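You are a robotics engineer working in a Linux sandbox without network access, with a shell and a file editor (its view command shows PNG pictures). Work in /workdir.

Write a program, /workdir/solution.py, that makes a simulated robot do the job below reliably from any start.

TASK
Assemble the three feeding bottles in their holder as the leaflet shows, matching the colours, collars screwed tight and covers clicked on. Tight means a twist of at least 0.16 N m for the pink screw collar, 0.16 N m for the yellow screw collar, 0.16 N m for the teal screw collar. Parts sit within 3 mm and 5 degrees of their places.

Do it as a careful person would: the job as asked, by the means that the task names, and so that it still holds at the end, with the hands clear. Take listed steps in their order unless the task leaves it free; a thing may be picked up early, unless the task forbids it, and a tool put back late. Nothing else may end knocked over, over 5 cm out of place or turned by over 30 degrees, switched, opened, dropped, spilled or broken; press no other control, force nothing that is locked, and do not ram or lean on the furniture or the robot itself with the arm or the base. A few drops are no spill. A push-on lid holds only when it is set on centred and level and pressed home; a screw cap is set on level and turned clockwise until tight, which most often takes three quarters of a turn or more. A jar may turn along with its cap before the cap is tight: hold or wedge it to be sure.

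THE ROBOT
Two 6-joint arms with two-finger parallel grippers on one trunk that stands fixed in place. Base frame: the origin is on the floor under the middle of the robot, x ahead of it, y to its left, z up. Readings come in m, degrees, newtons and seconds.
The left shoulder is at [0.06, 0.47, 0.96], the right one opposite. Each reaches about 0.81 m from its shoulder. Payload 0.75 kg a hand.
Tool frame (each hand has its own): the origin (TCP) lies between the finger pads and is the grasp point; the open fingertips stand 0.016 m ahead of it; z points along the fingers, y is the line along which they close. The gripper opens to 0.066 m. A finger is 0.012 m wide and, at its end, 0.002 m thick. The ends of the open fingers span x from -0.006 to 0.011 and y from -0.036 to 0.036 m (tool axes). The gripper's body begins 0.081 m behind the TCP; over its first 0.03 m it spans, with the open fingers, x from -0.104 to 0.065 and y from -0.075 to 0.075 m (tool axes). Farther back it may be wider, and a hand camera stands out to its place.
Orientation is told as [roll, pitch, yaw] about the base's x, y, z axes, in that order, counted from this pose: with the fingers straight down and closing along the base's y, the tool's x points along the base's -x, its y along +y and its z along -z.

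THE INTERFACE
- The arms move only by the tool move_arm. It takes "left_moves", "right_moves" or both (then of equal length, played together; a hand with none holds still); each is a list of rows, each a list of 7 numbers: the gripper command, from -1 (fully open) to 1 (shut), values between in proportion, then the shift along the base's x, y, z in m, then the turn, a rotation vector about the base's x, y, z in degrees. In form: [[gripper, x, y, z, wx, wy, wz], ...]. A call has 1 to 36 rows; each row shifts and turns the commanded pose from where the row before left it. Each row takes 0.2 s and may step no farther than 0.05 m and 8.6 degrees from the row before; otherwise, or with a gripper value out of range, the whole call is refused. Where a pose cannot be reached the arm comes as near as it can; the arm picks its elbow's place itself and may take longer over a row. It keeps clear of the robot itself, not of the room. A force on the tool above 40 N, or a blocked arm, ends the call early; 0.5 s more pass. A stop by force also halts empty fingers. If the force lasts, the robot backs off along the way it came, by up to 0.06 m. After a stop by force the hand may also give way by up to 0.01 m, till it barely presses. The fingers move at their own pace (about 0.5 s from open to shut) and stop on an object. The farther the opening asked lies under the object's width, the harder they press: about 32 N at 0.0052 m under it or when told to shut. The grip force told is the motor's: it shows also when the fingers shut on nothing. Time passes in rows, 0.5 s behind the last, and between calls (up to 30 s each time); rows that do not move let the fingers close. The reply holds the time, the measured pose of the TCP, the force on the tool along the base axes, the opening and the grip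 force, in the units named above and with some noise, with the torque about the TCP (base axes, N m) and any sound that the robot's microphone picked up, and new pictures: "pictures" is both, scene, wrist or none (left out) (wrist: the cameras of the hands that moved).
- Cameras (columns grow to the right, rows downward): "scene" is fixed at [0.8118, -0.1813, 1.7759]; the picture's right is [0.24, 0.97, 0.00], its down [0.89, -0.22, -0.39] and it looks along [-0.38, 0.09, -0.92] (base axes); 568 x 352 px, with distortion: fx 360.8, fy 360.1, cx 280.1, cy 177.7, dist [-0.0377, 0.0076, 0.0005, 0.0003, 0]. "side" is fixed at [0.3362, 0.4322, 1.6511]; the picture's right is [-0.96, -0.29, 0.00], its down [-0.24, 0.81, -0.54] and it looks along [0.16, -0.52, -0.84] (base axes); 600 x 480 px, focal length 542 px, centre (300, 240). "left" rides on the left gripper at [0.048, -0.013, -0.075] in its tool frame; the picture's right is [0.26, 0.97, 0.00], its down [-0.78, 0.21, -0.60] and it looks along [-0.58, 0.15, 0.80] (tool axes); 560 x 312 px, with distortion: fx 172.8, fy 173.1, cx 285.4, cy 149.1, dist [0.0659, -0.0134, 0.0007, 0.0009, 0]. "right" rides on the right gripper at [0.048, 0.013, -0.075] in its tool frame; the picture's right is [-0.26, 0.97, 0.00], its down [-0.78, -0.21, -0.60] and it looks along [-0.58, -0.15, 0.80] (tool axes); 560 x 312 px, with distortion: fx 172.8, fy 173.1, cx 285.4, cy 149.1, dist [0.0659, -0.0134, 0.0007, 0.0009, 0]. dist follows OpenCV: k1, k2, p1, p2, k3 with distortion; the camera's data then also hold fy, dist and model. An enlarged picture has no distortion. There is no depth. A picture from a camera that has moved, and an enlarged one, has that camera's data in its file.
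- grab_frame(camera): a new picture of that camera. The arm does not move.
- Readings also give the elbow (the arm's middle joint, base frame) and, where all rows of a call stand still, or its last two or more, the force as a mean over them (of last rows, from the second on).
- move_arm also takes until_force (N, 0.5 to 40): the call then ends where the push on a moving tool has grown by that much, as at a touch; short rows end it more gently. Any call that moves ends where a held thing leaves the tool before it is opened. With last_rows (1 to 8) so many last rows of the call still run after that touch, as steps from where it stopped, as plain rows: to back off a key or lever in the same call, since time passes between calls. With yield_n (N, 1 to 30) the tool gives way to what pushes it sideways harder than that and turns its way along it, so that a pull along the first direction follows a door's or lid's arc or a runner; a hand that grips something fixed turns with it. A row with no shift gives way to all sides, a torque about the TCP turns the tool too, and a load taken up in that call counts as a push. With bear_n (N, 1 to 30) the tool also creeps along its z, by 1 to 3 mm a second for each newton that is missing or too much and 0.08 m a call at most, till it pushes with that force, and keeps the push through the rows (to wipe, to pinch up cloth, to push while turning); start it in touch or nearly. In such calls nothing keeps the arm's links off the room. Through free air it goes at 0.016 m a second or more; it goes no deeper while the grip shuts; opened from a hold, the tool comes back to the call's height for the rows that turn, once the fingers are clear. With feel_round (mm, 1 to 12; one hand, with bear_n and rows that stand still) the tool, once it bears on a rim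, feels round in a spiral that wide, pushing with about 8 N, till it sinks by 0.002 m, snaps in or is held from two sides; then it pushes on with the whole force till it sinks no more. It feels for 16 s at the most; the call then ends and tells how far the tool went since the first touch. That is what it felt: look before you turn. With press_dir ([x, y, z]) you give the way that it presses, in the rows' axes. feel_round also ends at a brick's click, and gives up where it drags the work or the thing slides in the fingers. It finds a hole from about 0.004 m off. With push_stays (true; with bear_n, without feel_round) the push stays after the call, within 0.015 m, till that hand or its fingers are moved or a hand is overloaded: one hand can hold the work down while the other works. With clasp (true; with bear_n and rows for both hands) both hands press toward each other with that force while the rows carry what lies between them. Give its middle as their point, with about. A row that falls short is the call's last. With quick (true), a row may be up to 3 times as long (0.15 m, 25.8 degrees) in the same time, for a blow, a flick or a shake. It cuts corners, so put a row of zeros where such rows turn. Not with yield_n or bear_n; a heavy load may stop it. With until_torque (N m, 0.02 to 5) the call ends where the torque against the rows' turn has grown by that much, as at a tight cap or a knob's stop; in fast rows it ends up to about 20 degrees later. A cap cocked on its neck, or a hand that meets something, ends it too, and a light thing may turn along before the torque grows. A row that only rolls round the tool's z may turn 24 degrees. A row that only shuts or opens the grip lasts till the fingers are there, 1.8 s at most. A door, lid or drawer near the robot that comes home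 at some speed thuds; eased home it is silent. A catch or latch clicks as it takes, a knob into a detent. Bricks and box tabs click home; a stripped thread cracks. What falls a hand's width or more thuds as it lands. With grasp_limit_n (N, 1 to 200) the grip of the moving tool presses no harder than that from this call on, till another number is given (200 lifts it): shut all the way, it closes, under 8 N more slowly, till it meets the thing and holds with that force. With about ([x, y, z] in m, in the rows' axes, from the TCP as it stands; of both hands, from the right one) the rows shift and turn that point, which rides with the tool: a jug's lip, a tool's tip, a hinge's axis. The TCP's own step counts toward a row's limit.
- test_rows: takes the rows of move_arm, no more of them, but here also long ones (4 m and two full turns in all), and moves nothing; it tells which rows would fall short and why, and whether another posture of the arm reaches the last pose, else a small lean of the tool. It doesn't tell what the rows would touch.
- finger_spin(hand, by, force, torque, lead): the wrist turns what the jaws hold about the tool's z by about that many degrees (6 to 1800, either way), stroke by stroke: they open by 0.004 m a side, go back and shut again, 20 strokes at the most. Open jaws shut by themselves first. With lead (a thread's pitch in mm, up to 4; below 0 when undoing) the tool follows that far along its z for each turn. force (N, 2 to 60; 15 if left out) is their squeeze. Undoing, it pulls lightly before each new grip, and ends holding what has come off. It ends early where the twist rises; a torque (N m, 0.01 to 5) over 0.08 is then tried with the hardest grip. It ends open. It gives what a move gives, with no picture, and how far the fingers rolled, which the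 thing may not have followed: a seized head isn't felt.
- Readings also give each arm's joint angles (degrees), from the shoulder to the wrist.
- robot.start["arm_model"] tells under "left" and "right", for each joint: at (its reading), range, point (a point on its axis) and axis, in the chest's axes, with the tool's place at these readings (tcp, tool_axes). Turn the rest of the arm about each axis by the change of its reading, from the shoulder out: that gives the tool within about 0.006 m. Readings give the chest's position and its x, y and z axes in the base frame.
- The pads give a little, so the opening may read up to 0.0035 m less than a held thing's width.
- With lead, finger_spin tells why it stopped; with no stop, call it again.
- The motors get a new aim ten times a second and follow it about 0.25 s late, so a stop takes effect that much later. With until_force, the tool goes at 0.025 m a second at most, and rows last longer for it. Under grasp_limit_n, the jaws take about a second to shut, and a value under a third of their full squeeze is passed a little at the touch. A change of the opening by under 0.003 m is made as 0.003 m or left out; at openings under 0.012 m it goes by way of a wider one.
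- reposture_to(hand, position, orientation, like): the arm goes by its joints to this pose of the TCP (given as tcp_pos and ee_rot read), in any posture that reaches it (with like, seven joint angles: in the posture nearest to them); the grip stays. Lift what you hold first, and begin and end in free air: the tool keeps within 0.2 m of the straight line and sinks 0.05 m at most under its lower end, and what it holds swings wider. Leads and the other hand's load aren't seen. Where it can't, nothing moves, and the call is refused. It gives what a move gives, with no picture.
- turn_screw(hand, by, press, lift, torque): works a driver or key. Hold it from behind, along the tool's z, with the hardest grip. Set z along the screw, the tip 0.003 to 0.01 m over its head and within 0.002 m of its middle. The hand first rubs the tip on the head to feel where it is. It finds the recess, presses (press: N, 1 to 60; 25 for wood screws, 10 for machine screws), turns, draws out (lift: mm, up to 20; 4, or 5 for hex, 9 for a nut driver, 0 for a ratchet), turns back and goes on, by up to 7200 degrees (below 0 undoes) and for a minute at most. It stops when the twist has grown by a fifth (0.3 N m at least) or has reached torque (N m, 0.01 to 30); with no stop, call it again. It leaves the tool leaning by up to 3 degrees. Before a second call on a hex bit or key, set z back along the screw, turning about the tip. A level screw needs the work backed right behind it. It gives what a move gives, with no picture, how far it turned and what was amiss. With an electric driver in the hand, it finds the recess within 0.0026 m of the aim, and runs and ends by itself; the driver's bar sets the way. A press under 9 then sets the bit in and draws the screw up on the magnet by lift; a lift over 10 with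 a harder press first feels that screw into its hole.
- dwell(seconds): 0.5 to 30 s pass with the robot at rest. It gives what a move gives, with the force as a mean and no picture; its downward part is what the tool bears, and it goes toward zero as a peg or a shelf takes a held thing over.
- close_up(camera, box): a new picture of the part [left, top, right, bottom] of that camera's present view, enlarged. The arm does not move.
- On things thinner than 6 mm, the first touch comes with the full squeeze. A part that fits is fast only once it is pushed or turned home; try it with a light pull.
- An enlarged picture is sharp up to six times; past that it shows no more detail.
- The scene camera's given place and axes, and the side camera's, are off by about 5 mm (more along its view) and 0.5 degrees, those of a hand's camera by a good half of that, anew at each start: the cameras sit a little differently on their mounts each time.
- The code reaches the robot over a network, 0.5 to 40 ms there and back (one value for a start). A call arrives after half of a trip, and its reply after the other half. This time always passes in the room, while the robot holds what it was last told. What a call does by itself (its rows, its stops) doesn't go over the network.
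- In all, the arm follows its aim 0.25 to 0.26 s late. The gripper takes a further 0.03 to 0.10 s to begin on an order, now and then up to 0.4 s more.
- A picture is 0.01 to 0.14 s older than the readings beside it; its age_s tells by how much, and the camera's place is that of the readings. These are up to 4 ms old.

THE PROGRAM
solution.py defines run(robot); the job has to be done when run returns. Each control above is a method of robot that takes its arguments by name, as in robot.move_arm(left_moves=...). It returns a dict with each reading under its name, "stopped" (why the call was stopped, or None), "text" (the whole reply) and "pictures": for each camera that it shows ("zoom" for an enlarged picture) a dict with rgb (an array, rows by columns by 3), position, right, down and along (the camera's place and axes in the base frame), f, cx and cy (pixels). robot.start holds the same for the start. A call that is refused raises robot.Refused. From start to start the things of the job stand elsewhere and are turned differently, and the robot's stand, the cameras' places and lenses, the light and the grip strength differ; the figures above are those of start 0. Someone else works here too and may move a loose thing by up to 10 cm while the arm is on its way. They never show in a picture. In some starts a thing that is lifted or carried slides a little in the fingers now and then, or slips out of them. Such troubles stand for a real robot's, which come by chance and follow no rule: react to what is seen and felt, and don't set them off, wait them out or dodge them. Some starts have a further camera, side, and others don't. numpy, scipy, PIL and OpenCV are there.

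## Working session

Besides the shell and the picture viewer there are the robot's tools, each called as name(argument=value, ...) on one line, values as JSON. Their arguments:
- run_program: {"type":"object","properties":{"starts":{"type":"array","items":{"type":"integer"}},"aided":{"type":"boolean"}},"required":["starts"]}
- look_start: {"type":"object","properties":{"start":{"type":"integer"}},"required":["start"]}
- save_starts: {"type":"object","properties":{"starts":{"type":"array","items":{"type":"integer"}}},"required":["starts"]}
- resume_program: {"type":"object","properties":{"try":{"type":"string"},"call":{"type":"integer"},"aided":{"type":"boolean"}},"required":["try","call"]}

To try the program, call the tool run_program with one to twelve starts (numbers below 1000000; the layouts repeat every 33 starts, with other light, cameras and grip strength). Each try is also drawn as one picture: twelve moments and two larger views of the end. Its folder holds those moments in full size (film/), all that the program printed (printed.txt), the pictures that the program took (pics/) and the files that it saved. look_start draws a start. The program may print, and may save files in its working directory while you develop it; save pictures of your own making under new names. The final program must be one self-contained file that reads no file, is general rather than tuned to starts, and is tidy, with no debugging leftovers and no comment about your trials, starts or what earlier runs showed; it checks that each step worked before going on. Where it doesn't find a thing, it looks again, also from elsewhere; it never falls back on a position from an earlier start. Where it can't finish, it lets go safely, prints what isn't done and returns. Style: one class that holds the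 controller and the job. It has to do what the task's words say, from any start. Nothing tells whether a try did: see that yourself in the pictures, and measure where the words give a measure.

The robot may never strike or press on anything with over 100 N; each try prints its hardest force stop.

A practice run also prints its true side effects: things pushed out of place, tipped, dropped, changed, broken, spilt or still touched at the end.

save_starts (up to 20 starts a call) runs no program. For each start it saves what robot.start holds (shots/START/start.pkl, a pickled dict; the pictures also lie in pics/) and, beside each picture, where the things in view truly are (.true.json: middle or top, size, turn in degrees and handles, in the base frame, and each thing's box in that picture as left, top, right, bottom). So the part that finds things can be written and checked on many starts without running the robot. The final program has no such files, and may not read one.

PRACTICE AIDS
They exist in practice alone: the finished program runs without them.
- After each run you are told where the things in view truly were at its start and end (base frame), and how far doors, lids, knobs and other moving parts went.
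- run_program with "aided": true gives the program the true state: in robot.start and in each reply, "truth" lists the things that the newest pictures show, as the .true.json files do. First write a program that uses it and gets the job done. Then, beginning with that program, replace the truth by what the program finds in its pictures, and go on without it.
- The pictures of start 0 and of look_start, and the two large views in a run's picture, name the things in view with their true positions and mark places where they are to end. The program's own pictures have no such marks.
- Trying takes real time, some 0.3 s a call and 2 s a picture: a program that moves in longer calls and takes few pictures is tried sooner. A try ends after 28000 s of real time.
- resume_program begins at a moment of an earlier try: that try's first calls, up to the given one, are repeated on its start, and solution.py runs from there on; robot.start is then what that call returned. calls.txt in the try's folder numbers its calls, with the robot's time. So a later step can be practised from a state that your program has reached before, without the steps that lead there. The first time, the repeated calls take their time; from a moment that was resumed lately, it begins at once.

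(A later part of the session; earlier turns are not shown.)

```bash
cd /workdir/dev; cat src/70_plan.py; cat devjob.py
```

```text
    # ---- choosing grasps

    def rate(self, arm, T, holds, margin, bodies=None, lifts=(0,), turns=TURNS):
        """Cost of each grasp (columns) at each turn about the axis (rows) of a part at pose T, and the tool poses.

        The fingers are open by a margin, and the tool must also reach the poses lifts higher.
        Without bodies, only the ground is kept clear of.
        """
        poses = (T @ turns)[:, None] @ holds.pose
        cost = np.where((poses[..., 2, 2] < 0.05) & (np.abs(poses[..., 2, 1]) < 0.72), 0.0, np.inf)
        if abs(T[2, 2]) < 0.8:
            cost += (poses[..., 2, 1] / 0.3) ** 2
        for lift in lifts:
            usable = np.isfinite(cost)
            cost[usable] += strain(self.joints_for(arm, frame(UP * lift) @ poses[usable])) / len(lifts)
        ground = ground_height(apply(inverse(self.board), T[:3, 3]), (BOARD,) if bodies is None else ())
        for width in np.unique(holds.width):
            points = hand_points(opening(width, margin))
            usable = np.isfinite(cost) & (holds.width == width)
            lowest = (poses[usable][:, 2] @ np.c_[points[:, :3], np.ones(len(points))].T).min(1)
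            cost[usable] += np.where(lowest > self.board[2, 3] + ground, 0, np.inf)
            usable &= np.isfinite(cost)
            if bodies is not None and usable.any():
                room = np.concatenate([np.minimum(self.clearance(chunk, points, bodies, 0.012),
                                                  self.clearance(backed_off(chunk, 0.025), points, bodies, 0.012))
                                       for chunk in np.array_split(poses[usable], usable.sum() // 150 + 1)])
                cost[usable] += np.where(room > 0, 2 * (1 - room / 0.012) ** 2, np.inf)
        return cost, poses

    def seat_pose(self, kind, colour):
        return self.ring_pose(colour) @ frame(UP * SEATS[kind][0] * MM)

    def rate_seat(self, arm, kind, colour, holds):
        _, clear, _, _, drop = np.array(SEATS[kind]) * MM
        return self.rate(arm, frame(UP * drop) @ self.seat_pose(kind, colour), holds, LEAVING_MARGIN, self.bodies(),
                         (0, clear - drop))[0]

    def seat_costs(self, arm, kind, colour):
        """For each grasp, the cost of setting the part into its place with it."""
        holds = grasps(kind)
        cost = np.full(len(holds), np.inf)
        usable = holds.suits & (holds.slant > 17 * DEG) & (holds.slant < 82 * DEG)
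        cost[usable] = self.rate_seat(arm, kind, colour, holds[usable]).min(0)
        return cost + ((holds.slant - 35 * DEG) / (45 * DEG)) ** 2

    def pick_costs(self, arm, part, T, usable, careful=True, margin=TAKING_MARGINS[0]):
        """For each of the usable grasps, the cost of taking the part from pose T with it, and the tool's pose."""
        holds = grasps(part.kind)
        cost, poses = np.full(len(holds), np.inf), np.zeros_like(holds.pose)
        if usable.any():
            bodies = self.bodies([part]) + [(part.shape, T)] if careful else None
            costs, options = self.rate(arm, T, holds[usable], margin, bodies, (0, 0.03))
            cost[usable], poses[usable] = costs.min(0), options[costs.argmin(0), np.arange(usable.sum())]
        return cost, poses

    def free_spots(self, part):
        """Places on the mat, in front of the holder or beside it, with room round them."""
        spots = np.moveaxis(np.mgrid[-0.125:0.06:0.02, -0.3:0.31:0.02, 0:1], 0, -1).reshape(-1, 3)
        room = np.minimum(box_distance(spots, *JIG) + 0.01, box_distance(spots, *RACK))
        preference = np.abs(spots[:, 1]) * 0.1 + np.maximum(spots[:, 0], 0) * 0.2
        spots = apply(self.board, spots)
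        for shape, T in self.bodies([part]):
            room = np.minimum(room, norm((spots[:, None] - apply(T, shape.skin[::5]))[..., :2]).min(1))
        chosen = []
        for index in np.argsort(preference - np.minimum(room, 0.075)):
            if room[index] > part.shape.radius + 0.012 and all(norm(spots[index] - spot) > 0.055 for spot in chosen):
                chosen.append(spots[index])
        return chosen[:8]

    def has_room(self, part, T):
        """Whether a part at pose T lies on the board, clear of everything."""
        skin = apply(T, part.shape.skin[::3])
        local = apply(inverse(self.board), skin)
        rooms = [shape_distance(shape, apply(inverse(pose), skin)).min() for shape, pose in self.neighbours(T, [part])]
        rooms += [box_distance(local, *box).min() for box in (JIG, RACK)]
        return min(rooms) > 0.008 and (np.abs(local[:, :2]) < BOARD[1][:2]).all()

    def stances(self, part, lying):
        """Ways to set a part down on the mat: its pose at rest, its pose as it is let go, and a cost."""
        kind, shape, result = part.kind, part.shape, []
        lie = next(tilt for tilt, _, _ in RESTS[kind] if tilt > 60)
        for spot in self.free_spots(part):
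            if lying:
                for heading in np.arange(0, 360, 20) * DEG:
                    T = resting_pose(shape, spot, heading, [lie], self.board)
                    T = frame((spot - apply(T, shape.middle)) * [1, 1, 0]) @ T
                    result.append((T, T, 1.0))
            elif kind != "tube":
                T = frame(spot)
                result.append((T, T, 0.0))
                for lean in {"teat": (15, 30), "collar": (15, 30), "cover": (12,)}.get(kind, ()):
                    result += [(T, resting_pose(shape, spot, heading, [lean], self.board), lean / 12)
                               for heading in np.arange(0, 360, 45) * DEG]
        return [stance for stance in result if self.has_room(part, stance[1])]

    def best_stance(self, part, offers, finishes):
        """The best way to set the part down so that some arm can then take it to its place, or None.

        offers: (arm, grasps, their costs so far); finishes: (arm, cost of seating with each grasp).
        """
        def onward(T, careful):
            key = (T.tobytes(), careful)
            if key not in known:
                known[key] = min((self.pick_costs(arm, part, T, np.isfinite(cost), careful)[0] + cost).min()
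                                 for arm, cost in finishes)
            return known[key]

        def judge(stance, offer, careful):
            (rest, release, cost), (arm, holds, before) = stance, offer
            costs, poses = self.rate(arm, release, holds, LEAVING_MARGIN, self.bodies([part]) if careful else None,
                                     (0, 0.03))
            row, index = np.unravel_index(np.argmin(costs + before), costs.shape)
            cost += costs[row, index] + before[index]
            if np.isfinite(cost):
                cost += min(onward(rest, careful), 30)
            return Record(cost=cost, arm=arm, index=index, pose=poses[row, index], rest=rest)

        known, best = {}, Record(cost=np.inf)
        for lying in (False, True):
            rough = [(judge(stance, offer, False).cost, stance, offer)
                     for stance in self.stances(part, lying) for offer in offers]
            for rank, (cost, stance, offer) in enumerate(sorted(rough, key=lambda option: option[0])[:40]):
                if cost + rank / 8 < best.cost:
                    best = min(best, judge(stance, offer, True), key=lambda option: option.cost)
            if best.cost < 8:
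                break
        return best if np.isfinite(best.cost) else None

    def plan_pick(self, part, colour, detours=True):
        """How to take a part that is meant for a ring, directly or to set it down for a better grasp; or None."""
        holds = grasps(part.kind)
        finishes = [(arm, self.seat_costs(arm, part.kind, colour)) for arm in self.arms]
        best = Record(cost=np.inf)
        for extra, margin in zip((0, 2), TAKING_MARGINS):
            for arm, finish in finishes if best.cost > extra else ():
                cost, poses = self.pick_costs(arm, part, part.T, np.isfinite(finish), margin=margin)
                cost += finish + extra
                index = np.argmin(cost)
                if cost[index] < best.cost:
                    best = Record(arm=arm, pose=poses[index], width=holds.width[index], margin=margin,
                                  cost=cost[index], direct=True)
        for extra, margin in zip((3, 5), TAKING_MARGINS) if detours else ():
            offers, poses = [], {}
            for arm in self.arms if best.cost > 2.5 * extra - 3 else ():
                cost, options = self.pick_costs(arm, part, part.T, np.ones(len(holds), bool), margin=margin)
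                cost += holds.risk
                usable = np.argsort(cost)[:40]
                usable = usable[cost[usable] < cost.min() + 4]
                if len(usable):
                    offers.append((arm, holds[usable], cost[usable]))
                    poses[arm.name] = options[usable], holds.width[usable]
            stance = self.best_stance(part, offers, finishes) if offers else None
            if stance and stance.cost + extra < best.cost:
                pose, width = (column[stance.index] for column in poses[stance.arm.name])
                best = Record(arm=stance.arm, pose=pose, width=width, margin=margin, cost=stance.cost + extra,
                              direct=False, rest=stance.rest)
        return best if np.isfinite(best.cost) else None

    def plan_strokes(self, colour, lean):
        """How to turn a collar: arm, grasp, the way to tip the bottle, and the turns at which a stroke starts and ends."""
        holds = grasps("collar")
        holds = holds[holds.suits & (holds.slant > 12 * DEG) & (holds.slant < 72 * DEG)]
        holds.pose = frame(-UP * 0.002) @ holds.pose
        foot, level = self.ring_pose(colour), frame(UP * SEATS["collar"][0] * MM)
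        angles = np.arange(165, -166, -5) * DEG
        plans = []
        for arm in self.arms:
            upright = self.rate(arm, foot @ level, holds, STROKE_MARGIN, self.bodies(), (0, THREAD_DEPTH),
                                turn(2, angles))[0]
            sideways = unit(np.cross(UP, foot[:3, 3] - arm.shoulder))
            for way in (sideways, -sideways) if lean else (sideways,):
                cost = np.maximum(upright, self.rate(arm, tipped(foot, way, lean) @ level, holds, 0,
                                                     self.bodies(self.stacks[colour]), (0,), turn(2, angles))[0])
                for steps in range(4, 10 if lean else 25):
                    worst = (np.lib.stride_tricks.sliding_window_view(cost, steps + 1, 0).max(-1) + holds.slant
                             + (12 if lean else 30) / steps)
                    first, index = np.unravel_index(worst.argmin(), worst.shape)
                    plans.append(Record(arm=arm, hold=holds.pose[index], way=way, lean=lean, cost=worst.min(),
                                        first=angles[first], last=angles[first + steps]))
        best = min(plans, key=lambda plan: plan.cost)
        if not np.isfinite(best.cost):
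            raise RuntimeError(f"there is no way to turn the {colour} collar")
        return best
import os
os.environ.setdefault('OMP_NUM_THREADS','1'); os.environ.setdefault('OPENBLAS_NUM_THREADS','1')
import pickle, time, traceback, glob, shutil
from job import *
cv2.setNumThreads(1)
np.set_printoptions(precision=3,suppress=True,linewidth=200)
class Proxy:
    def __init__(s,robot): s.r=robot; s.start=robot.start; s.n=0; s.Refused=robot.Refused; s.truth=robot.start.get('truth'); s.log=open('calls.log','w',buffering=1)
    def __getattr__(s,name):
        f=getattr(s.r,name)
        def call(**k):
            s.n+=1; r=f(**k)
            if r.get('truth'): s.truth=r['truth']
            if 'time_s' in r and 'left_tcp_pos' in r:
                h='left' if 'left_moves' in k or k.get('hand')=='left' else 'right'
                rows=np.array(k.get(h+'_moves',[[0]*7]))
                print(s.n,name,h[0],len(rows),'g%.2f'%rows[-1,0],(rows.sum(0)[1:]*[1e3,1e3,1e3,1,1,1]).round(1),{a:b for a,b in k.items() if 'moves' not in a},'t',r['time_s'],(np.array(r[h+'_tcp_pos'])*1e3).round(1),r[h+'_ee_rot'],'F',np.round(r[h+'_ft_force'],1),'M',np.round(r[h+'_moment'],2),'gap %.1f'%(r[h+'_finger_gap']*1e3),'%.1f'%r[h+'_gripper_force'],r['stopped'] or '',extra(r['text']),file=s.log)
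            return r
        return call
def extra(text):
    return ' | '.join(l for l in text.split('\n') if l.strip() and not l.startswith(('left_','right_','time_s','chest')))
def overlay(view,bodies):
    im=np.ascontiguousarray(np.clip(view.rgb[:,:,::-1],0,255).astype(np.uint8))
    for shape,T in bodies:
        E=shape_edges(shape,apply(inverse(T),view.T[:3,3]),.002)
        E=unblocked(E,T,apply(inverse(T),view.T[:3,3]),[b for b in bodies if b[0] is not shape])
        for uv in np.clip(project(view,apply(T,E[:,:3])),-2000,4000): cv2.circle(im,tuple(np.int32(uv*16).tolist()),12,(0,0,255),-1,cv2.LINE_AA,4)
    return im
def name_of(shape): return next(k for k,v in SHAPES.items() if v is shape)
def fmt(w):
    if isinstance(w,np.ndarray): return str(w.round(3 if np.abs(w).max()<1 else 1))
    if isinstance(w,float): return '%.3f'%w
    return str(w)
class Pk(pickle.Pickler):
    def persistent_id(s,o):
        if isinstance(o,Record) and hasattr(o,'stencils'): return name_of(o)
class Upk(pickle.Unpickler):
    def persistent_load(s,k): return SHAPES[k]
def load(path): return Upk(open(path,'rb')).load()
class Dev(BottleJob):
    def __init__(s,robot,resume=None):
        s.out=open('log.txt','w',buffering=1); os.makedirs('v',exist_ok=True); os.makedirs('ck',exist_ok=True); s.t0=time.time()
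        p=Proxy(robot)
        if resume:
            s.__dict__.update(load(resume)); s.robot=p; s.MISHAPS=(RuntimeError,ValueError,robot.Refused); s.clicked=getattr(s,'clicked',False); s.reading=dict(s.reading,**robot.start); [setattr(x,'level',getattr(x,'level',SEATS[x.kind][0]*MM)) for st in s.stacks.values() for x in st]; p.n=int(os.path.basename(resume).split('_')[0])
        else: super().__init__(p)
    def true_offset(s):
        return np.zeros(3)
    def note(s,*w):
        head='%4d %5.0f '%(s.robot.n,s.reading['time_s'])
        if w[0]=='survey': return s.note_survey(w[1])
        if w[0]=='mishap': w=['MISHAP',str(w[1])[:150],'@',' '.join('%s:%d'%(f.name,f.lineno) for f in traceback.extract_tb(w[1].__traceback__)[1:])]
        if w[0]=='truth':
            if s.robot.truth:
                s.robot.grab_frame(camera='scene'); c=min(COLOURS,key=lambda c:norm(s.ring_pose(c)[:3,3]-w[1][:3,3]))
                t=[t for t in s.robot.truth if (c in t['name'] and t['centre'][2]>.8) or 'holder' in t['name']]; y={x['name'][-6:]:x['yaw'] for x in t}
                w=['  T',' | '.join('%s %s y%.0f t%s'%(t['name'][-6:],t['centre'][2],t['yaw'],t['tilt']) for t in t),'REL %.0f'%((y.get('collar',0)-y.get('bottle',0))%360)]
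            else: return
        if w[0]=='mark':
            s.mark=w[2] if len(w)>2 else None
            with open('ck/%d_%s.pkl'%(s.robot.n,w[1].replace(' ','_')),'wb') as f: Pk(f).dump({k:v for k,v in s.__dict__.items() if k not in('robot','out','t0','MISHAPS')})
            print(head,'=====',w[1],'real %.0f cpu %.0f'%(time.time()-s.t0,time.process_time()),file=s.out); return
        if len(w)>2 and isinstance(w[2],Record) and hasattr(w[2],'rgb'):
            view,bodies,prior=w[2:5]; base='v/%04d_%s_%s'%(s.robot.n,w[0],w[1])
            cv2.imwrite(base+'.jpg',overlay(view,bodies))
            pic=dict(view.picture); pic['rgb']=cv2.imencode('.png',pic['rgb'])[1]
            arm=min(s.arms,key=lambda a:norm(s.tool(a)[:3,3]-view.tool[:3,3]))
            with open(base+'.pkl','wb') as f: Pk(f).dump(dict(picture=pic,T=view.T,tool=view.tool,gain=arm.gain,arm=arm.name,squash=getattr(arm.held,'squash',1),gap=s.finger_gap(arm),bodies=bodies,prior=prior,board=s.board,all=s.bodies(),truth=s.robot.truth))
            shape,T=bodies[0]; a=frame(shape.anchor if w[0]!='stack' else UP*.1*(name_of(shape)[0]!='ring'))
            d=difference(respun(T,prior)@a,prior@a)/np.repeat([MM,DEG],3); more=''
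            if w[0]=='inspect':
                G=inverse(view.tool)@T; more='in hand %s axis %s'%((apply(G,UP*GRIPS[w[1]][0][0]*MM)*1e3).round(1),G[:3,2].round(3))
            else: more='at %s tilt %.1f'%((apply(inverse(s.board)@T,shape.anchor*(w[0]=='locate'))*1e3).round(1),np.degrees(np.arccos(T[2,2])))
            print(head,w[0],w[1],'d',d.round(1),*['%.2f'%x for x in w[5:]],more,file=s.out); return
        print(head,*map(fmt,w),file=s.out)
    def note_survey(s,views):
        for k,v in enumerate(views): cv2.imwrite('v/%04d_survey%d.jpg'%(s.robot.n,k),overlay(v,[(p.shape,p.T) for p in s.loose]))
        if len(s.loose)<len(s.still_wanted()) or len(s.loose)==15:
          with open('v/%04d_survey.pkl'%s.robot.n,'wb') as f: Pk(f).dump(dict(views=[Record(**dict(vars(v),rgb=cv2.imencode('.png',v.rgb.clip(0,255).astype(np.uint8))[1],code=None,seen=cv2.imencode('.png',(v.seen*255).astype(np.uint8))[1])) for v in views],board=s.board,leaflet=s.leaflet,wanted=s.still_wanted(),truth=s.robot.start.get('truth')))
        s.note('surveyed',len(s.loose),'of',len(s.still_wanted()),' '.join('%s%s:t%.0f/q%.2f'%((p.colour or '')[:1],p.kind[:3],np.degrees(np.arccos(p.T[2,2])),p.quality) for p in s.loose))
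def main(robot,f,resume=None,cls=Dev):
    j=cls(robot,resume)
    try: f(j)
    except Exception: traceback.print_exc(file=j.out); print(traceback.format_exc()[-300:])
    j.note('end real %.0f cpu %.0f'%(time.time()-j.t0,time.process_time()))
```

```bash
cd /workdir; grep -E "^(47[0-9]|48[5-9]|58[4-9]|59[6-9]) " runs/020_start49/calls.log | cut -c1-420; head -40 runs/020_start49/log.txt | cut -c1-200
```

```text
470 move_arm l 1 g-0.67 [-0.1 -1.5 -1.  -0.2 -0.2 -0.2] {} t 614.5 [456.3  10.7 878.2] [-0.5, -13.5, -19.2] F [ 0.2 -0.2 -0.4] M [0.05 0.01 0.04] gap 54.7 0.1  left joints allow a turn about the tool's z of: [200.0, -140.0]
471 move_arm l 1 g1.00 [0. 0. 0. 0. 0. 0.] {'grasp_limit_n': 200} t 615.9 [456.2  11.  879. ] [-0.3, -13.7, -19.5] F [-4.1  6.6  0.1] M [-0.14 -0.16 -0.03] gap 46.6 31.1  left joints allow a turn about the tool's z of: [200.0, -140.0]
472 move_arm l 5 g1.00 [-30.3 -12.1 -31.8   5.4  -0.   -0.9] {} t 617.4 [444.4   5.8 879. ] [4.0, -15.5, -20.6] F [-0.2 10.8 12.6] M [ 0.2  -0.25  0.01] gap 46.6 31.4  left joints allow a turn about the tool's z of: [210.0, -130.0]
474 move_arm l 23 g1.00 [  5.7   3.    2.5  -0.1   3.5 -45.3] {'until_torque': 0.25} t 619.0 [444.9   4.3 878.6] [4.5, -15.5, -26.3] F [ 1.  -0.6  1.7] M [-0.04  0.09 -0.03] gap 46.8 30.9 stopped in row 4 (left hand): the torque grew by the amount asked; the commanded pose is now the measured one left joints allow a turn about the tool's z of: [200.0, -140.0] | stopped in row 4 (left hand): the torque grew by the amo
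476 move_arm l 5 g1.00 [  6.5  11.1 -23.7  -1.7   5.7   0.3] {} t 620.6 [457.5  11.2 876.5] [-0.4, -13.9, -24.5] F [ 7.8 -7.2 14.3] M [0.02 0.06 0.02] gap 46.6 30.6  left joints allow a turn about the tool's z of: [200.0, -140.0]
477 move_arm l 1 g1.00 [ 6.1 -4.2 21.6 -1.9 -2.2  0.5] {} t 621.4 [456.9  11.8 876.6] [-0.5, -13.7, -24.2] F [-5.5  6.7 -0.1] M [-0.11 -0.1  -0.06] gap 46.6 30.6  left joints allow a turn about the tool's z of: [200.0, -140.0]
478 move_arm l 1 g-0.67 [0. 0. 0. 0. 0. 0.] {} t 622.7 [457.2  11.4 876.6] [-0.6, -13.8, -24.2] F [ 2.9 -3.6  0.9] M [0.09 0.15 0.01] gap 55.6 0.0  left joints allow a turn about the tool's z of: [200.0, -140.0]
485 move_arm l 1 g1.00 [0. 0. 0. 0. 0. 0.] {'grasp_limit_n': 200} t 627.2 [457.1  10.2 878.1] [-0.7, -13.3, -19.1] F [-4.2  5.3  0.8] M [-0.1   0.    0.03] gap 46.8 31.3  left joints allow a turn about the tool's z of: [200.0, -140.0]
486 move_arm l 5 g1.00 [-29.3 -13.6 -17.3   4.2  -0.7  -0.9] {} t 628.7 [446.    5.9 878.7] [3.7, -14.8, -19.9] F [-0.9 11.5  9.8] M [ 0.19 -0.29  0.01] gap 47.0 31.4  left joints allow a turn about the tool's z of: [210.0, -130.0]
488 move_arm l 23 g1.00 [  4.7   3.6   2.5  -0.1   3.5 -45.3] {'until_torque': 0.25} t 630.1 [446.4   4.5 878.7] [4.0, -14.9, -24.0] F [-2.3  3.9  0.6] M [-0.18 -0.02  0.01] gap 47.0 30.7 stopped in row 4 (left hand): the torque grew by the amount asked; the commanded pose is now the measured one left joints allow a turn about the tool's z of: [200.0, -140.0] | stopped in row 4 (left hand): the torque grew by the amo
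584 move_arm r 1 g1.00 [0. 0. 0. 0. 0. 0.] {'grasp_limit_n': 200} t 740.4 [457.5 -78.2 873.3] [-0.5, -12.8, 63.7] F [0.7 1.3 0.4] M [-0.18  0.06  0.  ] gap 46.8 31.2  right joints allow a turn about the tool's z of: [190.0, -150.0]
585 move_arm r 5 g1.00 [ 10.4 -27.2 -23.    0.4   5.5  -0.3] {} t 741.9 [462.7 -90.2 873.7] [4.8, -13.8, 63.2] F [-7.8  2.1  8.8] M [ 0.37  0.18 -0.01] gap 46.8 30.5  right joints allow a turn about the tool's z of: [200.0, -140.0]
587 move_arm r 23 g1.00 [ -1.4   4.6   2.7  -3.5  -1.  -45.8] {'until_torque': 0.25} t 743.5 [464.1 -89.5 873.5] [4.6, -13.3, 57.6] F [3.1 2.1 1.5] M [-0.16  0.18  0.05] gap 47.0 30.8 stopped in row 4 (right hand): the torque grew by the amount asked; the commanded pose is now the measured one right joints allow a turn about the tool's z of: [190.0, -150.0] | stopped in row 4 (right hand): the torque grew by the amou
589 move_arm r 5 g1.00 [-11.2   6.5 -20.7  -4.9  -2.4   0.2] {} t 745.1 [457.8 -78.8 872.2] [-0.7, -12.6, 58.8] F [ 5.6  5.1 12.8] M [-0.16  0.06  0.02] gap 46.8 30.9  right joints allow a turn about the tool's z of: [190.0, -150.0]
596 move_arm r 1 g1.00 [0. 0. 0. 0. 0. 0.] {'grasp_limit_n': 200} t 750.2 [457.3 -78.2 872.8] [-0.7, -13.1, 64.1] F [-0.2  0.   0.2] M [ 0.16 -0.2  -0.01] gap 46.8 31.1  right joints allow a turn about the tool's z of: [190.0, -150.0]
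597 move_arm r 5 g1.00 [  8.7 -28.8 -40.3  -0.8   6.7  -0.2] {} t 751.7 [462.5 -88.9 873.4] [4.5, -14.1, 63.2] F [-4.9  3.1 13. ] M [0.37 0.06 0.  ] gap 47.0 31.0  right joints allow a turn about the tool's z of: [200.0, -140.0]
599 move_arm r 23 g1.00 [ -1.7   4.5   2.8  -3.5  -1.  -45.9] {'until_torque': 0.25} t 753.0 [463.5 -88.7 873.2] [4.7, -14.0, 59.8] F [ 0.7  1.3 -0.2] M [-0.01 -0.1   0.01] gap 47.0 30.8 stopped in row 4 (right hand): the torque grew by the amount asked; the commanded pose is now the measured one right joints allow a turn about the tool's z of: [200.0, -150.0] | stopped in row 4 (right hand): the torque grew by the a
 369   498  strokes left 5.000 -100.000 2.745 [ 0.756  0.655 -0.   ] 20.000
 374   510  stack yellow d [ 0.  -1.1  0.4  0.1  0.1  0. ] 102.00 0.25 at [24.9 -1.   9.4] tilt 0.1
 378   514  leaning [-0.5  3.1 -4.1 -0.4  1.5  1. ] [3.9, -1.4, 11.9]
 378   514    T bottle 0.835 y98 t5 | collar 0.895 y-110 t5 | holder 0.768 y-90 t0 REL 152
 380   518  stroke 0.000 103.871 False [  4.7  15.1 -26.    5.    2.9  -0.1] [-5.8, 5.8, -3.3] 0.260
 380   518    T bottle 0.817 y80 t7 | collar 0.876 y139 t7 | holder 0.769 y-90 t0 REL 59
 383   520    T bottle 0.814 y83 t0 | collar 0.873 y142 t0 | holder 0.768 y-90 t0 REL 59
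 387   524  stack yellow d [-1.8  1.1  0.1  0.1  0.3  0. ] 310.00 0.84 at [22.8  1.3  9.2] tilt 0.3
 391   528  leaning [-1.   0.3 -0.9 -0.6  1.  -0. ] [7.7, -7.2, 18.8]
 391   528    T bottle 0.814 y83 t1 | collar 0.873 y142 t1 | holder 0.768 y-90 t0 REL 59
 393   532  stroke 0.000 105.452 False [ 2.   5.4 -1.6  2.3  1.  -0. ] [-5.4, 3.7, 13.2] 0.140
 393   532    T bottle 0.815 y82 t2 | collar 0.873 y37 t2 | holder 0.768 y-90 t0 REL 315
 396   534    T bottle 0.814 y82 t0 | collar 0.872 y36 t0 | holder 0.768 y-90 t0 REL 314
 400   538  stack yellow d [-0.8 -0.6  0.2  0.1  0.2 -0. ] 295.00 0.83 at [22.3  0.6  9.2] tilt 0.2
 404   543  leaning [-1.1  0.5 -2.  -0.5  1.1  0.2] [0.1, 2.7, 17.0]
 404   543    T bottle 0.814 y83 t0 | collar 0.872 y37 t0 | holder 0.768 y-90 t0 REL 314
 406   546  stroke 0.000 105.245 False [ 2.1  5.  -3.1  2.1  0.9 -0. ] [-5.4, 3.2, 13.3] 0.100
 406   546    T bottle 0.814 y81 t1 | collar 0.871 y-68 t1 | holder 0.768 y-90 t0 REL 211
 409   548    T bottle 0.814 y81 t0 | collar 0.871 y-69 t0 | holder 0.768 y-90 t0 REL 210
 413   552  stack yellow d [-0.4  0.3  0.2  0.1  0.2 -0. ] 285.00 0.80 at [22.1  0.7  9.2] tilt 0.2
 417   556  leaning [-0.663  0.653 -0.464 -0.367  0.765  0.313] [8.1, -8.3, 18.4]
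 417   556    T bottle 0.814 y81 t1 | collar 0.871 y-68 t1 | holder 0.768 y-90 t0 REL 211
 419   560  stroke 0.000 104.848 False [ 3.3  6.1 -1.4  2.   1.  -0. ] [-2.7, 2.2, 12.8] 0.160
 419   560    T bottle 0.815 y80 t2 | collar 0.871 y-174 t2 | holder 0.768 y-90 t0 REL 106
 422   562    T bottle 0.814 y80 t0 | collar 0.87 y-174 t0 | holder 0.768 y-90 t0 REL 106
 426   567  stack yellow d [-0.1  0.1  0.3  0.   0.3  0. ] 261.00 0.76 at [22.1  0.7  9.3] tilt 0.3
 430   571  leaning [-1.4  1.7 -0.4 -0.4  0.8  0.6] [8.8, -8.5, 17.6]
 430   571    T bottle 0.814 y80 t1 | collar 0.87 y-174 t1 | holder 0.768 y-90 t0 REL 106
 432   574  stroke 0.000 104.825 False [ 3.   5.8 -1.4  2.   0.6 -0. ] [-4.2, 2.8, 13.7] 0.090
 432   574    T bottle 0.814 y79 t2 | collar 0.87 y81 t2 | holder 0.768 y-90 t0 REL 2
 435   577    T bottle 0.814 y79 t0 | collar 0.87 y81 t0 | holder 0.768 y-90 t0 REL 2
 439   581  stack yellow d [-0.2  0.4  0.3  0.2  0.3 -0. ] 260.00 0.75 at [22.1  1.4  9.3] tilt 0.3
 443   585  leaning [-0.9  1.  -0.8 -0.4  0.8 -0. ] [1.1, 2.5, 16.8]
 443   585    T bottle 0.814 y80 t0 | collar 0.869 y81 t0 | holder 0.768 y-90 t0 REL 1
 445   588  stroke 0.000 105.003 False [ 2.8  6.6 -1.3  2.2  0.8 -0. ] [-3.8, 2.7, 12.8] 0.130
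 445   588    T bottle 0.815 y78 t3 | collar 0.869 y-23 t3 | holder 0.768 y-90 t0 REL 259
 448   590    T bottle 0.814 y79 t0 | collar 0.869 y-23 t0 | holder 0.768 y-90 t0 REL 258
 452   595  stack yellow d [ 0.1  0.5  0.8 -0.   0.2 -0. ] 260.00 0.76 at [22.6  1.2  9.8] tilt 0.2
 456   599  leaning [-0.5  1.  -0.5 -0.5  0.8  0. ] [2.9, -0.5, 19.1]
 456   599    T bottle 0.814 y79 t1 | collar 0.868 y-22 t1 | holder 0.768 y-90 t0 REL 259
```

```bash
cd /workdir; grep -E "stroke|  T" runs/019_start49/log.txt | cut -c1-200 | tail -60; grep until_torque runs/019_start49/calls.log | cut -c1-330
```

```text
 369   498  strokes right 110.000 -10.000 1.609 [0. 0. 0.] 15.000
 378   512  stroke 0 120.317 [-6.2  3.1 -0.3 -2.1  2.5 -0. ] [-1.8, -1.9, 9.8] [0.83, -0.22, 0.17] 46.300
 389   526  stroke 0 120.604 [-4.9  0.5 -1.6 -1.2  2.3 -0. ] [-0.7, -3.1, 12.0] [0.62, -0.23, 0.07] 46.600
 400   541  stroke 0 120.177 [-4.5  0.2 -1.2 -1.6  2.1 -0. ] [-1.3, -3.8, 13.5] [0.61, -0.2, 0.12] 47.000
 411   555  stroke 0 120.296 [-5.3  0.1 -1.6 -1.2  2.3 -0. ] [-1.9, -2.6, 11.8] [0.57, -0.32, 0.14] 46.600
 422   570  stroke 0 120.226 [-2.7 -0.1 -0.9 -0.8  2.  -0. ] [0.6, -1.4, 12.4] [0.72, -0.33, 0.08] 46.300
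 433   585  stroke 0 119.548 [-5.9  1.4 -0.4 -1.4  2.  -0. ] [-0.6, -2.1, 14.0] [0.57, -0.12, 0.29] 46.300
 438   590  strokes right 75.000 15.000 1.300 [-0.002 -1.    -0.   ] 15.000
 447   603  stroke 2 11.347 [-3.9 -1.9  0.4 -1.6 -0.4 -0.1] [3.8, 2.9, -1.3] [-0.25, 0.06, -0.02] 46.400
 457   613  stroke 2 1.884 [-1.9 -3.1 -0.8 -1.2 -0.7 -0.1] [0.7, 0.4, -0.3] [-0.01, -0.14, -0.03] 46.600
 462   617  strokes left 5.000 -100.000 2.688 [0. 0. 0.] 20.000
 472   637  stroke 0 105.091 [ 3.9  6.4 -1.2  2.5  1.1 -0. ] [-3.1, 1.6, 12.1] [-0.17, -0.59, 0.17] 46.300
 483   651  stroke 0 105.064 [ 2.   5.5 -1.5  2.6  1.1 -0. ] [-5.3, 2.9, 14.3] [-0.17, -0.44, 0.14] 47.000
 494   664  stroke 0 104.871 [ 1.8  5.8 -2.2  2.4  0.7 -0. ] [-5.2, 2.7, 14.6] [-0.23, -0.43, 0.13] 46.300
 505   679  stroke 0 105.227 [ 1.9  5.3 -2.   2.4  0.9 -0. ] [-3.0, 2.0, 13.7] [-0.3, -0.67, 0.16] 46.300
 516   693  stroke 0 105.028 [ 2.4  6.6 -1.8  2.3  0.9 -0. ] [-3.2, 2.5, 12.6] [-0.24, -0.48, 0.11] 47.000
 527   708  stroke 0 105.155 [ 2.7  8.  -1.5  2.4  1.3 -0. ] [6.5, -4.6, 16.1] [0.13, -0.21, 0.05] 46.300
 538   722  stroke 0 105.017 [ 3.7  5.2 -1.5  2.5  1.3 -0. ] [-5.0, 3.6, 14.3] [-0.27, -0.5, 0.19] 46.300
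 543   726  strokes left -55.000 -90.000 2.703 [0.002 1.    0.   ] 15.000
 551   742  stroke 2 35.066 [ 4.3 10.2 11.7  0.7 -0.6  0.1] [-8.8, 4.4, -0.7] [-0.15, 0.04, 0.01] 46.300
 562   756  stroke 2 10.736 [-3.2  5.2  2.7  0.9  0.2 -0. ] [3.5, -3.4, -1.5] [0.21, 0.08, -0.04] 46.400
 573   768  stroke 2 4.123 [-2.1  3.   0.3  0.8  0.2 -0. ] [2.4, -4.1, 0.3] [0.14, 0.19, -0.01] 46.800
 578   773  strokes left 15.000 -105.000 1.610 [0. 0. 0.] 15.000
 587   787  stroke 0 120.201 [ 3.4  7.7 -6.9  2.7  2.4 -0. ] [-3.6, 3.1, 8.4] [-0.26, -0.42, 0.14] 47.000
 598   802  stroke 0 120.181 [ 2.5  7.  -2.7  2.1  1.2 -0. ] [-2.8, 0.9, 13.7] [-0.34, -0.7, 0.13] 46.100
 609   817  stroke 0 120.399 [-1.2  4.6 -2.7  2.3  1.7 -0. ] [-4.7, 0.8, 13.5] [-0.15, -0.3, 0.11] 46.100
 620   832  stroke 0 120.374 [-0.2  4.  -2.4  2.5  2.  -0. ] [3.6, -4.6, 18.5] [0.11, 0.06, -0.06] 46.600
 631   846  stroke 0 120.349 [-0.8  4.1 -3.4  2.4  1.4 -0. ] [-4.7, 1.8, 15.1] [-0.18, -0.28, 0.08] 46.800
 642   860  stroke 0 119.747 [-0.6  5.6 -2.5  2.   1.5 -0. ] [-4.8, 0.2, 13.4] [-0.22, -0.43, 0.28] 46.100
 647   865  strokes left -10.000 -70.000 1.300 [0.002 1.    0.   ] 15.000
 656   882  stroke 2 20.950 [-4.2  0.8  0.3 -0.1  1.  -0.1] [-0.5, 0.4, 2.2] [-0.03, 0.08, -0.32] 46.300
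 667   895  stroke 2 17.272 [-4.7  3.  -1.1  0.   0.9 -0.1] [-0.5, 1.2, 1.4] [-0.08, -0.02, -0.11] 46.100
 678   907  stroke 2 4.574 [-2.8  0.7  2.4 -0.3  0.6 -0.1] [0.5, 0.0, 0.8] [-0.03, 0.14, -0.04] 46.600
447 move_arm r 31 g1.00 [ -2.9   5.1   3.1   1.2   4.  -61.5] {'until_torque': 0.25} t 603.3 [454.  -94.8 873.6] [1.7, -17.8, 62.2] F [ 3.8  2.9 -1.3] M [-0.25  0.06 -0.02] gap 46.4 30.7 stopped in row 9 (right hand): the torque grew by the amount asked; the commanded pose is now the measured one right joints allow a turn about 
457 move_arm r 31 g1.00 [ -3.1   4.9   3.    1.2   4.  -61.5] {'until_torque': 0.25} t 612.8 [456.1 -94.7 870.7] [1.1, -18.2, 72.5] F [ 0.7  0.4 -0.3] M [-0.01 -0.14 -0.03] gap 46.6 30.2 stopped in row 4 (right hand): the torque grew by the amount asked; the commanded pose is now the measured one right joints allow a turn about 
551 move_arm l 18 g1.00 [  4.5   1.5   0.    0.1  -3.9 -35.3] {'until_torque': 0.25} t 742.0 [464.1  34.3 891.2] [-0.9, -21.6, -89.8] F [-8.8  4.4 -0.7] M [-0.15  0.04  0.01] gap 46.3 30.6  left joints allow a turn about the tool's z of: [120.0, -230.0]
562 move_arm l 18 g1.00 [  4.2   1.6   0.    0.1  -3.9 -35.3] {'until_torque': 0.25} t 756.1 [453.5  29.8 883.9] [-4.6, -19.9, -64.0] F [ 3.5 -3.4 -1.5] M [ 0.21  0.08 -0.04] gap 46.4 28.1 stopped in row 7 (left hand): the torque grew by the amount asked; the commanded pose is now the measured one left joints allow a turn about 
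573 move_arm l 18 g1.00 [  5.2   3.   -0.2   0.1  -3.9 -35.3] {'until_torque': 0.25} t 767.5 [454.   29.  877.2] [-5.1, -19.1, -57.1] F [ 2.4 -4.1  0.3] M [ 0.14  0.19 -0.01] gap 46.8 30.7 stopped in row 4 (left hand): the torque grew by the amount asked; the commanded pose is now the measured one left joints allow a turn about 
656 move_arm l 30 g1.00 [  3.6   5.2  -0.5  -0.6  -7.  -61. ] {'until_torque': 0.25} t 881.5 [458.  103.  881.1] [-8.1, -16.3, -27.8] F [-0.5  0.4  2.2] M [-0.03  0.08 -0.32] gap 46.3 30.5 stopped in row 13 (left hand): the torque grew by the amount asked; the commanded pose is now the measured one left joints allow a turn about
667 move_arm l 30 g1.00 [  2.5   5.1  -0.5  -0.6  -7.  -61.1] {'until_torque': 0.25} t 895.1 [456.6 105.  883.6] [-8.2, -16.2, -24.1] F [-0.5  1.2  1.4] M [-0.08 -0.02 -0.11] gap 46.1 31.3 stopped in row 11 (left hand): the torque grew by the amount asked; the commanded pose is now the measured one left joints allow a turn about
678 move_arm l 30 g1.00 [  5.8   4.5  -0.4  -0.6  -7.  -61. ] {'until_torque': 0.25} t 906.7 [457.6 104.2 879.6] [-7.8, -14.0, -11.8] F [0.5 0.  0.8] M [-0.03  0.14 -0.04] gap 46.6 30.8 stopped in row 4 (left hand): the torque grew by the amount asked; the commanded pose is now the measured one left joints allow a turn about the
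```

```bash
cd /workdir; grep -h -o "heard[^|]*" runs/0{18,19,20}_start49/calls.log | sort | uniq -c; cut -c1-200 runs/018_start49/log.txt | head -70
```

```text
      1 heard: snap
      2 heard: snap 
 376   630  lean 1.4 e d-1.9 r-1.6 z-0.6 tilt 0.9/0.2 F d-0.8 r5.9 z2.3 Mf -0.20 tw -0.01 g46.8 
 377   630  lean 2.8 e d-2.1 r-2.2 z-0.6 tilt 0.8/0.1 F d-2.4 r9.6 z1.2 Mf -0.29 tw 0.08 g46.8 
 378   631  lean 4.2 e d-2.6 r-2.0 z-0.7 tilt 0.7/0.0 F d-3.2 r12.0 z1.0 Mf -0.31 tw 0.09 g46.8 
 379   632  lean 5.6 e d-3.3 r-2.0 z-0.8 tilt 0.6/0.1 F d-3.2 r8.5 z1.4 Mf -0.21 tw -0.00 g46.8 
 381   632  lean 7.0 e d-2.5 r-1.4 z-0.4 tilt 0.4/-0.1 F d-5.6 r9.3 z1.7 Mf -0.46 tw 0.02 g46.8 y-42 t7 REL 75 H[0]
 383   633  a 90 e d-1.1 r-1.3 z-0.3 tilt 0.9/0.2 F d-5.1 r12.1 z1.5 Mf -0.39 tw 0.06 g46.8 y-43 t8 REL 66 H[0]
 385   634  a 80 e d-1.0 r-1.0 z-0.3 tilt 0.9/0.4 F d-5.3 r11.3 z2.5 Mf -0.33 tw 0.09 g46.8 y-46 t8 REL 59 H[0]
 387   635  a 70 e d-0.3 r-2.1 z-0.2 tilt 1.2/0.5 F d-5.2 r11.7 z1.2 Mf -0.34 tw 0.20 g47.0 y-47 t9 REL 51 H[0]
 389   636  a 60 e d-0.0 r-2.6 z-0.4 tilt 1.2/0.9 F d-5.2 r9.6 z2.3 Mf -0.33 tw 0.25 g47.0 y-49 t9 REL 43 H[1]
 391   637  a 50 e d1.4 r-3.2 z0.1 tilt 1.5/1.2 F d-5.5 r8.1 z2.7 Mf -0.46 tw 0.44 g47.0 y-50 t9 REL 34 H[1]
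 393   638  a 40 e d2.5 r-4.4 z0.2 tilt 1.2/1.6 F d-7.2 r-2.8 z9.6 Mf -0.93 tw 0.38 g46.4 y-52 t10 REL 34 H[3]
 395   639  a 30 e d3.2 r-4.5 z-0.0 tilt 1.8/2.3 F d-7.7 r-7.1 z10.7 Mf -1.12 tw 0.81 g46.4 y-55 t11 REL 34 H[4]
 397   640  a 20 e d2.2 r-4.1 z-0.6 tilt 0.5/2.1 F d-6.7 r-6.1 z10.8 Mf -0.80 tw 0.16 g46.4 y-68 t11 REL 35 H[2]
 399   641  a 10 e d4.7 r-4.7 z-0.6 tilt 1.0/3.1 F d-7.0 r-8.2 z11.5 Mf -1.11 tw 0.67 g46.8 y-72 t13 REL 34 H[4]
 401   642  unloaded e d5.0 r-1.1 z-0.5 tilt 1.6/2.0 F d3.0 r10.4 z-1.5 Mf 0.26 tw -0.05 g46.6 y-73 t5 REL 34 H[0]
 409   653  lean 1.6 e d-0.8 r-1.7 z-0.4 tilt 0.7/0.3 F d-2.4 r9.0 z1.0 Mf -0.30 tw 0.03 g46.8 
 410   654  lean 3.2 e d-1.5 r-2.3 z-0.3 tilt 0.5/0.0 F d-4.7 r10.7 z1.6 Mf -0.38 tw 0.04 g46.8 
 411   654  lean 4.8 e d0.9 r-1.6 z0.1 tilt 0.6/-0.1 F d-6.1 r7.9 z1.0 Mf -0.42 tw 0.12 g46.6 
 412   655  lean 6.4 e d1.1 r-1.2 z0.2 tilt -0.1/-0.1 F d-7.7 r11.3 z0.8 Mf -0.62 tw 0.22 g46.6 
 414   656  lean 8.0 e d4.7 r-1.2 z1.9 tilt -0.5/-0.3 F d-9.0 r11.4 z2.4 Mf -0.78 tw 0.26 g46.8 y-72 t12 REL 35 H[4]
 416   657  a 90 e d10.8 r-0.8 z2.6 tilt -0.4/0.1 F d-5.9 r11.5 z2.8 Mf -0.50 tw 0.29 g47.2 y-73 t13 REL 35 H[6]
 418   658  a 80 e d13.6 r-0.9 z2.9 tilt -0.1/0.0 F d-6.1 r11.0 z3.8 Mf -0.47 tw 0.61 g47.0 y-75 t14 REL 35 H[7]
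 420   659  a 70 e d15.6 r-1.2 z3.4 tilt 0.2/0.2 F d-3.5 r11.6 z2.0 Mf -0.09 tw 0.57 g47.3 y-77 t14 REL 34 H[8]
 422   660  a 60 e d15.3 r-1.5 z4.1 tilt 0.2/0.4 F d-4.1 r9.2 z4.3 Mf -0.19 tw 0.37 g46.6 y-80 t15 REL 35 H[8]
 424   660  a 50 e d13.9 r-2.1 z4.2 tilt 0.2/0.7 F d-5.5 r9.8 z4.8 Mf -0.36 tw 0.36 g46.3 y-86 t15 REL 34 H[9]
 426   661  a 40 e d13.0 r-2.8 z3.3 tilt 0.3/0.8 F d-7.2 r-7.6 z12.5 Mf -0.76 tw 0.38 g46.1 y-97 t17 REL 34 H[8]
 428   663  a 30 e d13.4 r-2.4 z3.3 tilt 0.2/1.2 F d-7.3 r-4.2 z13.5 Mf -0.78 tw 0.26 g42.7 y-97 t20 REL 34 H[10]
 429   664  stopped: stopped in row 2 (right hand): the held thing left the tool; the commanded pose is now the measured one
 430   664  a 20 e d23.5 r-3.6 z-2.9 tilt -1.2/1.8 F d1.7 r8.0 z0.6 Mf 0.19 tw -0.07 g0.0 y-97 t33 REL 30 H[23]
 432   665  a 10 e d27.4 r-8.0 z-10.2 tilt -3.0/1.4 F d-2.5 r-5.6 z2.7 Mf -0.41 tw 0.02 g0.0 y-97 t39 REL 28 H[29]
 434   666  unloaded e d-0.5 r1.7 z3.9 tilt 0.8/-0.4 F d1.1 r11.0 z-0.8 Mf 0.21 tw -0.11 g0.0 y-96 t20 REL 33 H[10]
 442   677  lean 2.0 e d0.1 r-2.7 z-1.9 tilt 0.7/0.7 F d-0.5 r9.6 z1.9 Mf -0.07 tw 0.03 g46.6 
 443   678  lean 4.0 e d0.8 r-2.2 z-2.2 tilt 0.6/0.7 F d-2.8 r6.5 z1.2 Mf -0.23 tw 0.03 g46.6 
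 444   679  lean 6.0 e d6.2 r-1.2 z-2.0 tilt -0.2/0.4 F d-3.3 r9.7 z1.0 Mf -0.31 tw 0.02 g46.6 
 445   680  lean 8.0 e d5.1 r-1.4 z-2.1 tilt -0.4/0.6 F d-6.4 r5.7 z1.2 Mf -0.66 tw 0.04 g46.6 
 447   680  lean 10.0 e d4.5 r-1.9 z-2.0 tilt -0.8/0.6 F d-9.0 r1.5 z1.4 Mf -0.90 tw 0.12 g46.6 y-98 t14 REL 35 H[4]
 449   682  a 90 e d10.6 r-1.9 z-1.0 tilt -0.3/0.6 F d-6.7 r8.3 z3.8 Mf -0.69 tw 0.43 g47.2 y-99 t16 REL 35 H[6]
 451   682  a 80 e d13.6 r-1.8 z-1.7 tilt -0.5/0.7 F d-4.7 r9.8 z2.3 Mf -0.48 tw 0.23 g46.6 y-102 t16 REL 35 H[7]
 453   684  a 70 e d16.5 r-2.7 z-2.7 tilt -0.1/1.3 F d-4.7 r7.7 z1.5 Mf -0.44 tw 0.50 g46.4 y-108 t16 REL 35 H[7]
 455   684  a 60 e d19.0 r-3.5 z-2.8 tilt -0.1/1.6 F d-3.4 r7.3 z4.0 Mf -0.36 tw 0.59 g46.4 y-115 t16 REL 34 H[7]
 457   685  a 50 e d21.5 r-3.6 z-2.4 tilt -0.4/1.7 F d-1.8 r5.3 z4.2 Mf -0.22 tw 0.49 g46.6 y-124 t16 REL 34 H[7]
 459   686  a 40 e d20.6 r-2.8 z-2.6 tilt -0.1/1.8 F d-4.6 r-6.3 z9.0 Mf -0.57 tw 0.37 g46.4 y-128 t15 REL 34 H[6]
 461   687  a 30 e d18.5 r-2.4 z-2.8 tilt 0.1/2.2 F d-5.7 r-5.7 z10.7 Mf -0.57 tw 0.43 g45.7 y-129 t15 REL 34 H[6]
 463   689  a 20 e d15.4 r-2.4 z-4.1 tilt -0.5/2.4 F d-5.2 r-3.4 z10.8 Mf -0.49 tw 0.11 g42.5 y-127 t15 REL 34 H[6]
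 465   690  a 10 e d14.7 r-2.7 z-3.0 tilt -0.7/2.5 F d-7.3 r-4.9 z12.3 Mf -0.80 tw 0.09 g39.2 y-126 t17 REL 34 H[8]
 466   692  stopped: stopped in row 4 (right hand): the held thing left the tool; the commanded pose is now the measured one
 467   692  unloaded e d0.8 r2.0 z-0.2 tilt 1.5/1.7 F d-0.2 r6.4 z0.4 Mf -0.05 tw -0.10 g0.0 y-134 t6 REL 34 H[6]
 468   694  end real 508 cpu 3
```

```bash
cd /workdir; grep -E "^(37[0-9]|38[0-8]) " runs/020_start49/calls.log | cut -c1-200; ls runs/020_start49/v | head -5
```

```text
370 move_arm r 21 g-0.73 [-251.4 -528.2   98.8    0.6   16.   -89.3] {} t 503.0 [ 204.3 -610.1 1039.9] [-0.2, -8.7, -45.2] F [ 3.8 -2.6  2.1] M [-0.12 -0.09 -0.02] gap 56.9 0.0  right joints allow a t
371 move_arm l 25 g-0.67 [ 249.9 -601.8 -145.6    3.    -6.9  -39.9] {} t 508.5 [451.2  10.7 896.4] [1.7, -17.5, 5.1] F [-6.8  9.1  3.2] M [-0.01  0.12 -0.01] gap 54.7 0.0  left joints allow a turn ab
372 move_arm l 2 g-0.67 [  5.8   0.2 -17.1  -0.9  -0.7   0.2] {} t 509.5 [456.6   2.5 894. ] [-1.1, -19.2, 5.6] F [ 2.  -6.7 16.1] M [-0.32  0.16 -0.09] gap 54.5 0.0  left joints allow a turn about th
373 move_arm l 1 g-0.67 [ -0.4   5.3 -11.8   1.    1.1   0.4] {} t 510.2 [455.2   2.6 892.7] [-1.3, -19.1, 6.1] F [-1.5 -7.  19.5] M [-0.43  0.02 -0.18] gap 54.7 0.0  left joints allow a turn about th
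375 move_arm l 1 g-0.67 [ 2.5  4.6  2.9  0.8  0.4 -0.3] {} t 511.1 [456.3  17.7 865.9] [2.8, -16.7, 4.8] F [-7.6 10.5  0. ] M [-0.1  -0.09 -0.03] gap 54.9 0.5  left joints allow a turn about the tool'
376 move_arm l 2 g-0.67 [  2.7 -14.5  48.8  -4.9  -3.9  -0.1] {} t 512.0 [458.8   9.  884.8] [0.0, -18.3, 5.6] F [ 0.5  1.6 -4.7] M [-0.09  0.   -0.02] gap 54.7 0.0  left joints allow a turn about the
377 move_arm l 1 g1.00 [0. 0. 0. 0. 0. 0.] {'grasp_limit_n': 200} t 513.4 [459.7   7.6 889.8] [-0.4, -19.0, 5.7] F [ 0.4 -0.2 -3.1] M [-0.07  0.02 -0.03] gap 45.5 30.4  left joints allow a turn about 
378 move_arm l 2 g1.00 [-13.4   3.7 -48.6   2.8   5.1   0.3] {} t 514.3 [459.1  10.6 885.8] [-0.7, -17.5, 6.8] F [ 3.9 -1.4 11.9] M [-0.11 -0.16 -0.03] gap 45.0 28.7  left joints allow a turn about th
380 move_arm l 15 g1.00 [  12.    10.7    2.    -5.3    2.7 -106. ] {} t 518.1 [464.3  22.6 866.7] [-6.0, -16.6, -97.2] F [-5.8  5.8 -3.3] M [-0.12 -0.73  0.26] gap 44.1 26.0  left joints allow a turn
382 move_arm l 1 g1.00 [ 4.9  1.6 10.7  0.1  1.9  1.4] {} t 518.8 [467.2  22.9 876.3] [-8.1, -16.6, -96.1] F [-6.9  7.7 -2.4] M [-0.01 -0.41  0.06] gap 43.9 26.3  left joints allow a turn about the to
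383 move_arm l 1 g-0.67 [0. 0. 0. 0. 0. 0.] {} t 520.2 [467.1  23.9 872.4] [-8.4, -16.4, -95.8] F [ 7.6 -5.8  0.9] M [ 0.08  0.09 -0.02] gap 55.1 0.1  left joints allow a turn about the tool's z of: [
385 move_arm l 2 g-0.67 [ -6.2 -14.8  24.5  -5.8  -6.7  -0.3] {} t 521.1 [459.3   7.7 880.3] [-2.7, -20.6, -98.2] F [11.8 -9.1  0. ] M [0.11 0.01 0.01] gap 55.1 0.1  left joints allow a turn about the
386 move_arm l 14 g-0.67 [ -3.7   3.2 -27.8   5.    0.8 104.9] {} t 524.5 [454.6   9.4 874.7] [3.8, -17.9, 3.7] F [-7.2 11.1 -0.7] M [-0.1   0.   -0.05] gap 55.1 0.1  left joints allow a turn about th
388 move_arm l 1 g-0.67 [ 3.  -2.1 35.9 -5.3 -1.7  1.1] {} t 525.3 [455.7   6.9 889.3] [0.2, -18.8, 6.4] F [  7.6 -12.    0.6] M [0.16 0.04 0.  ] gap 55.1 0.1  left joints allow a turn about the tool'
0374_stack_yellow.jpg
0374_stack_yellow.pkl
0387_stack_yellow.jpg
0387_stack_yellow.pkl
0400_stack_yellow.jpg
```

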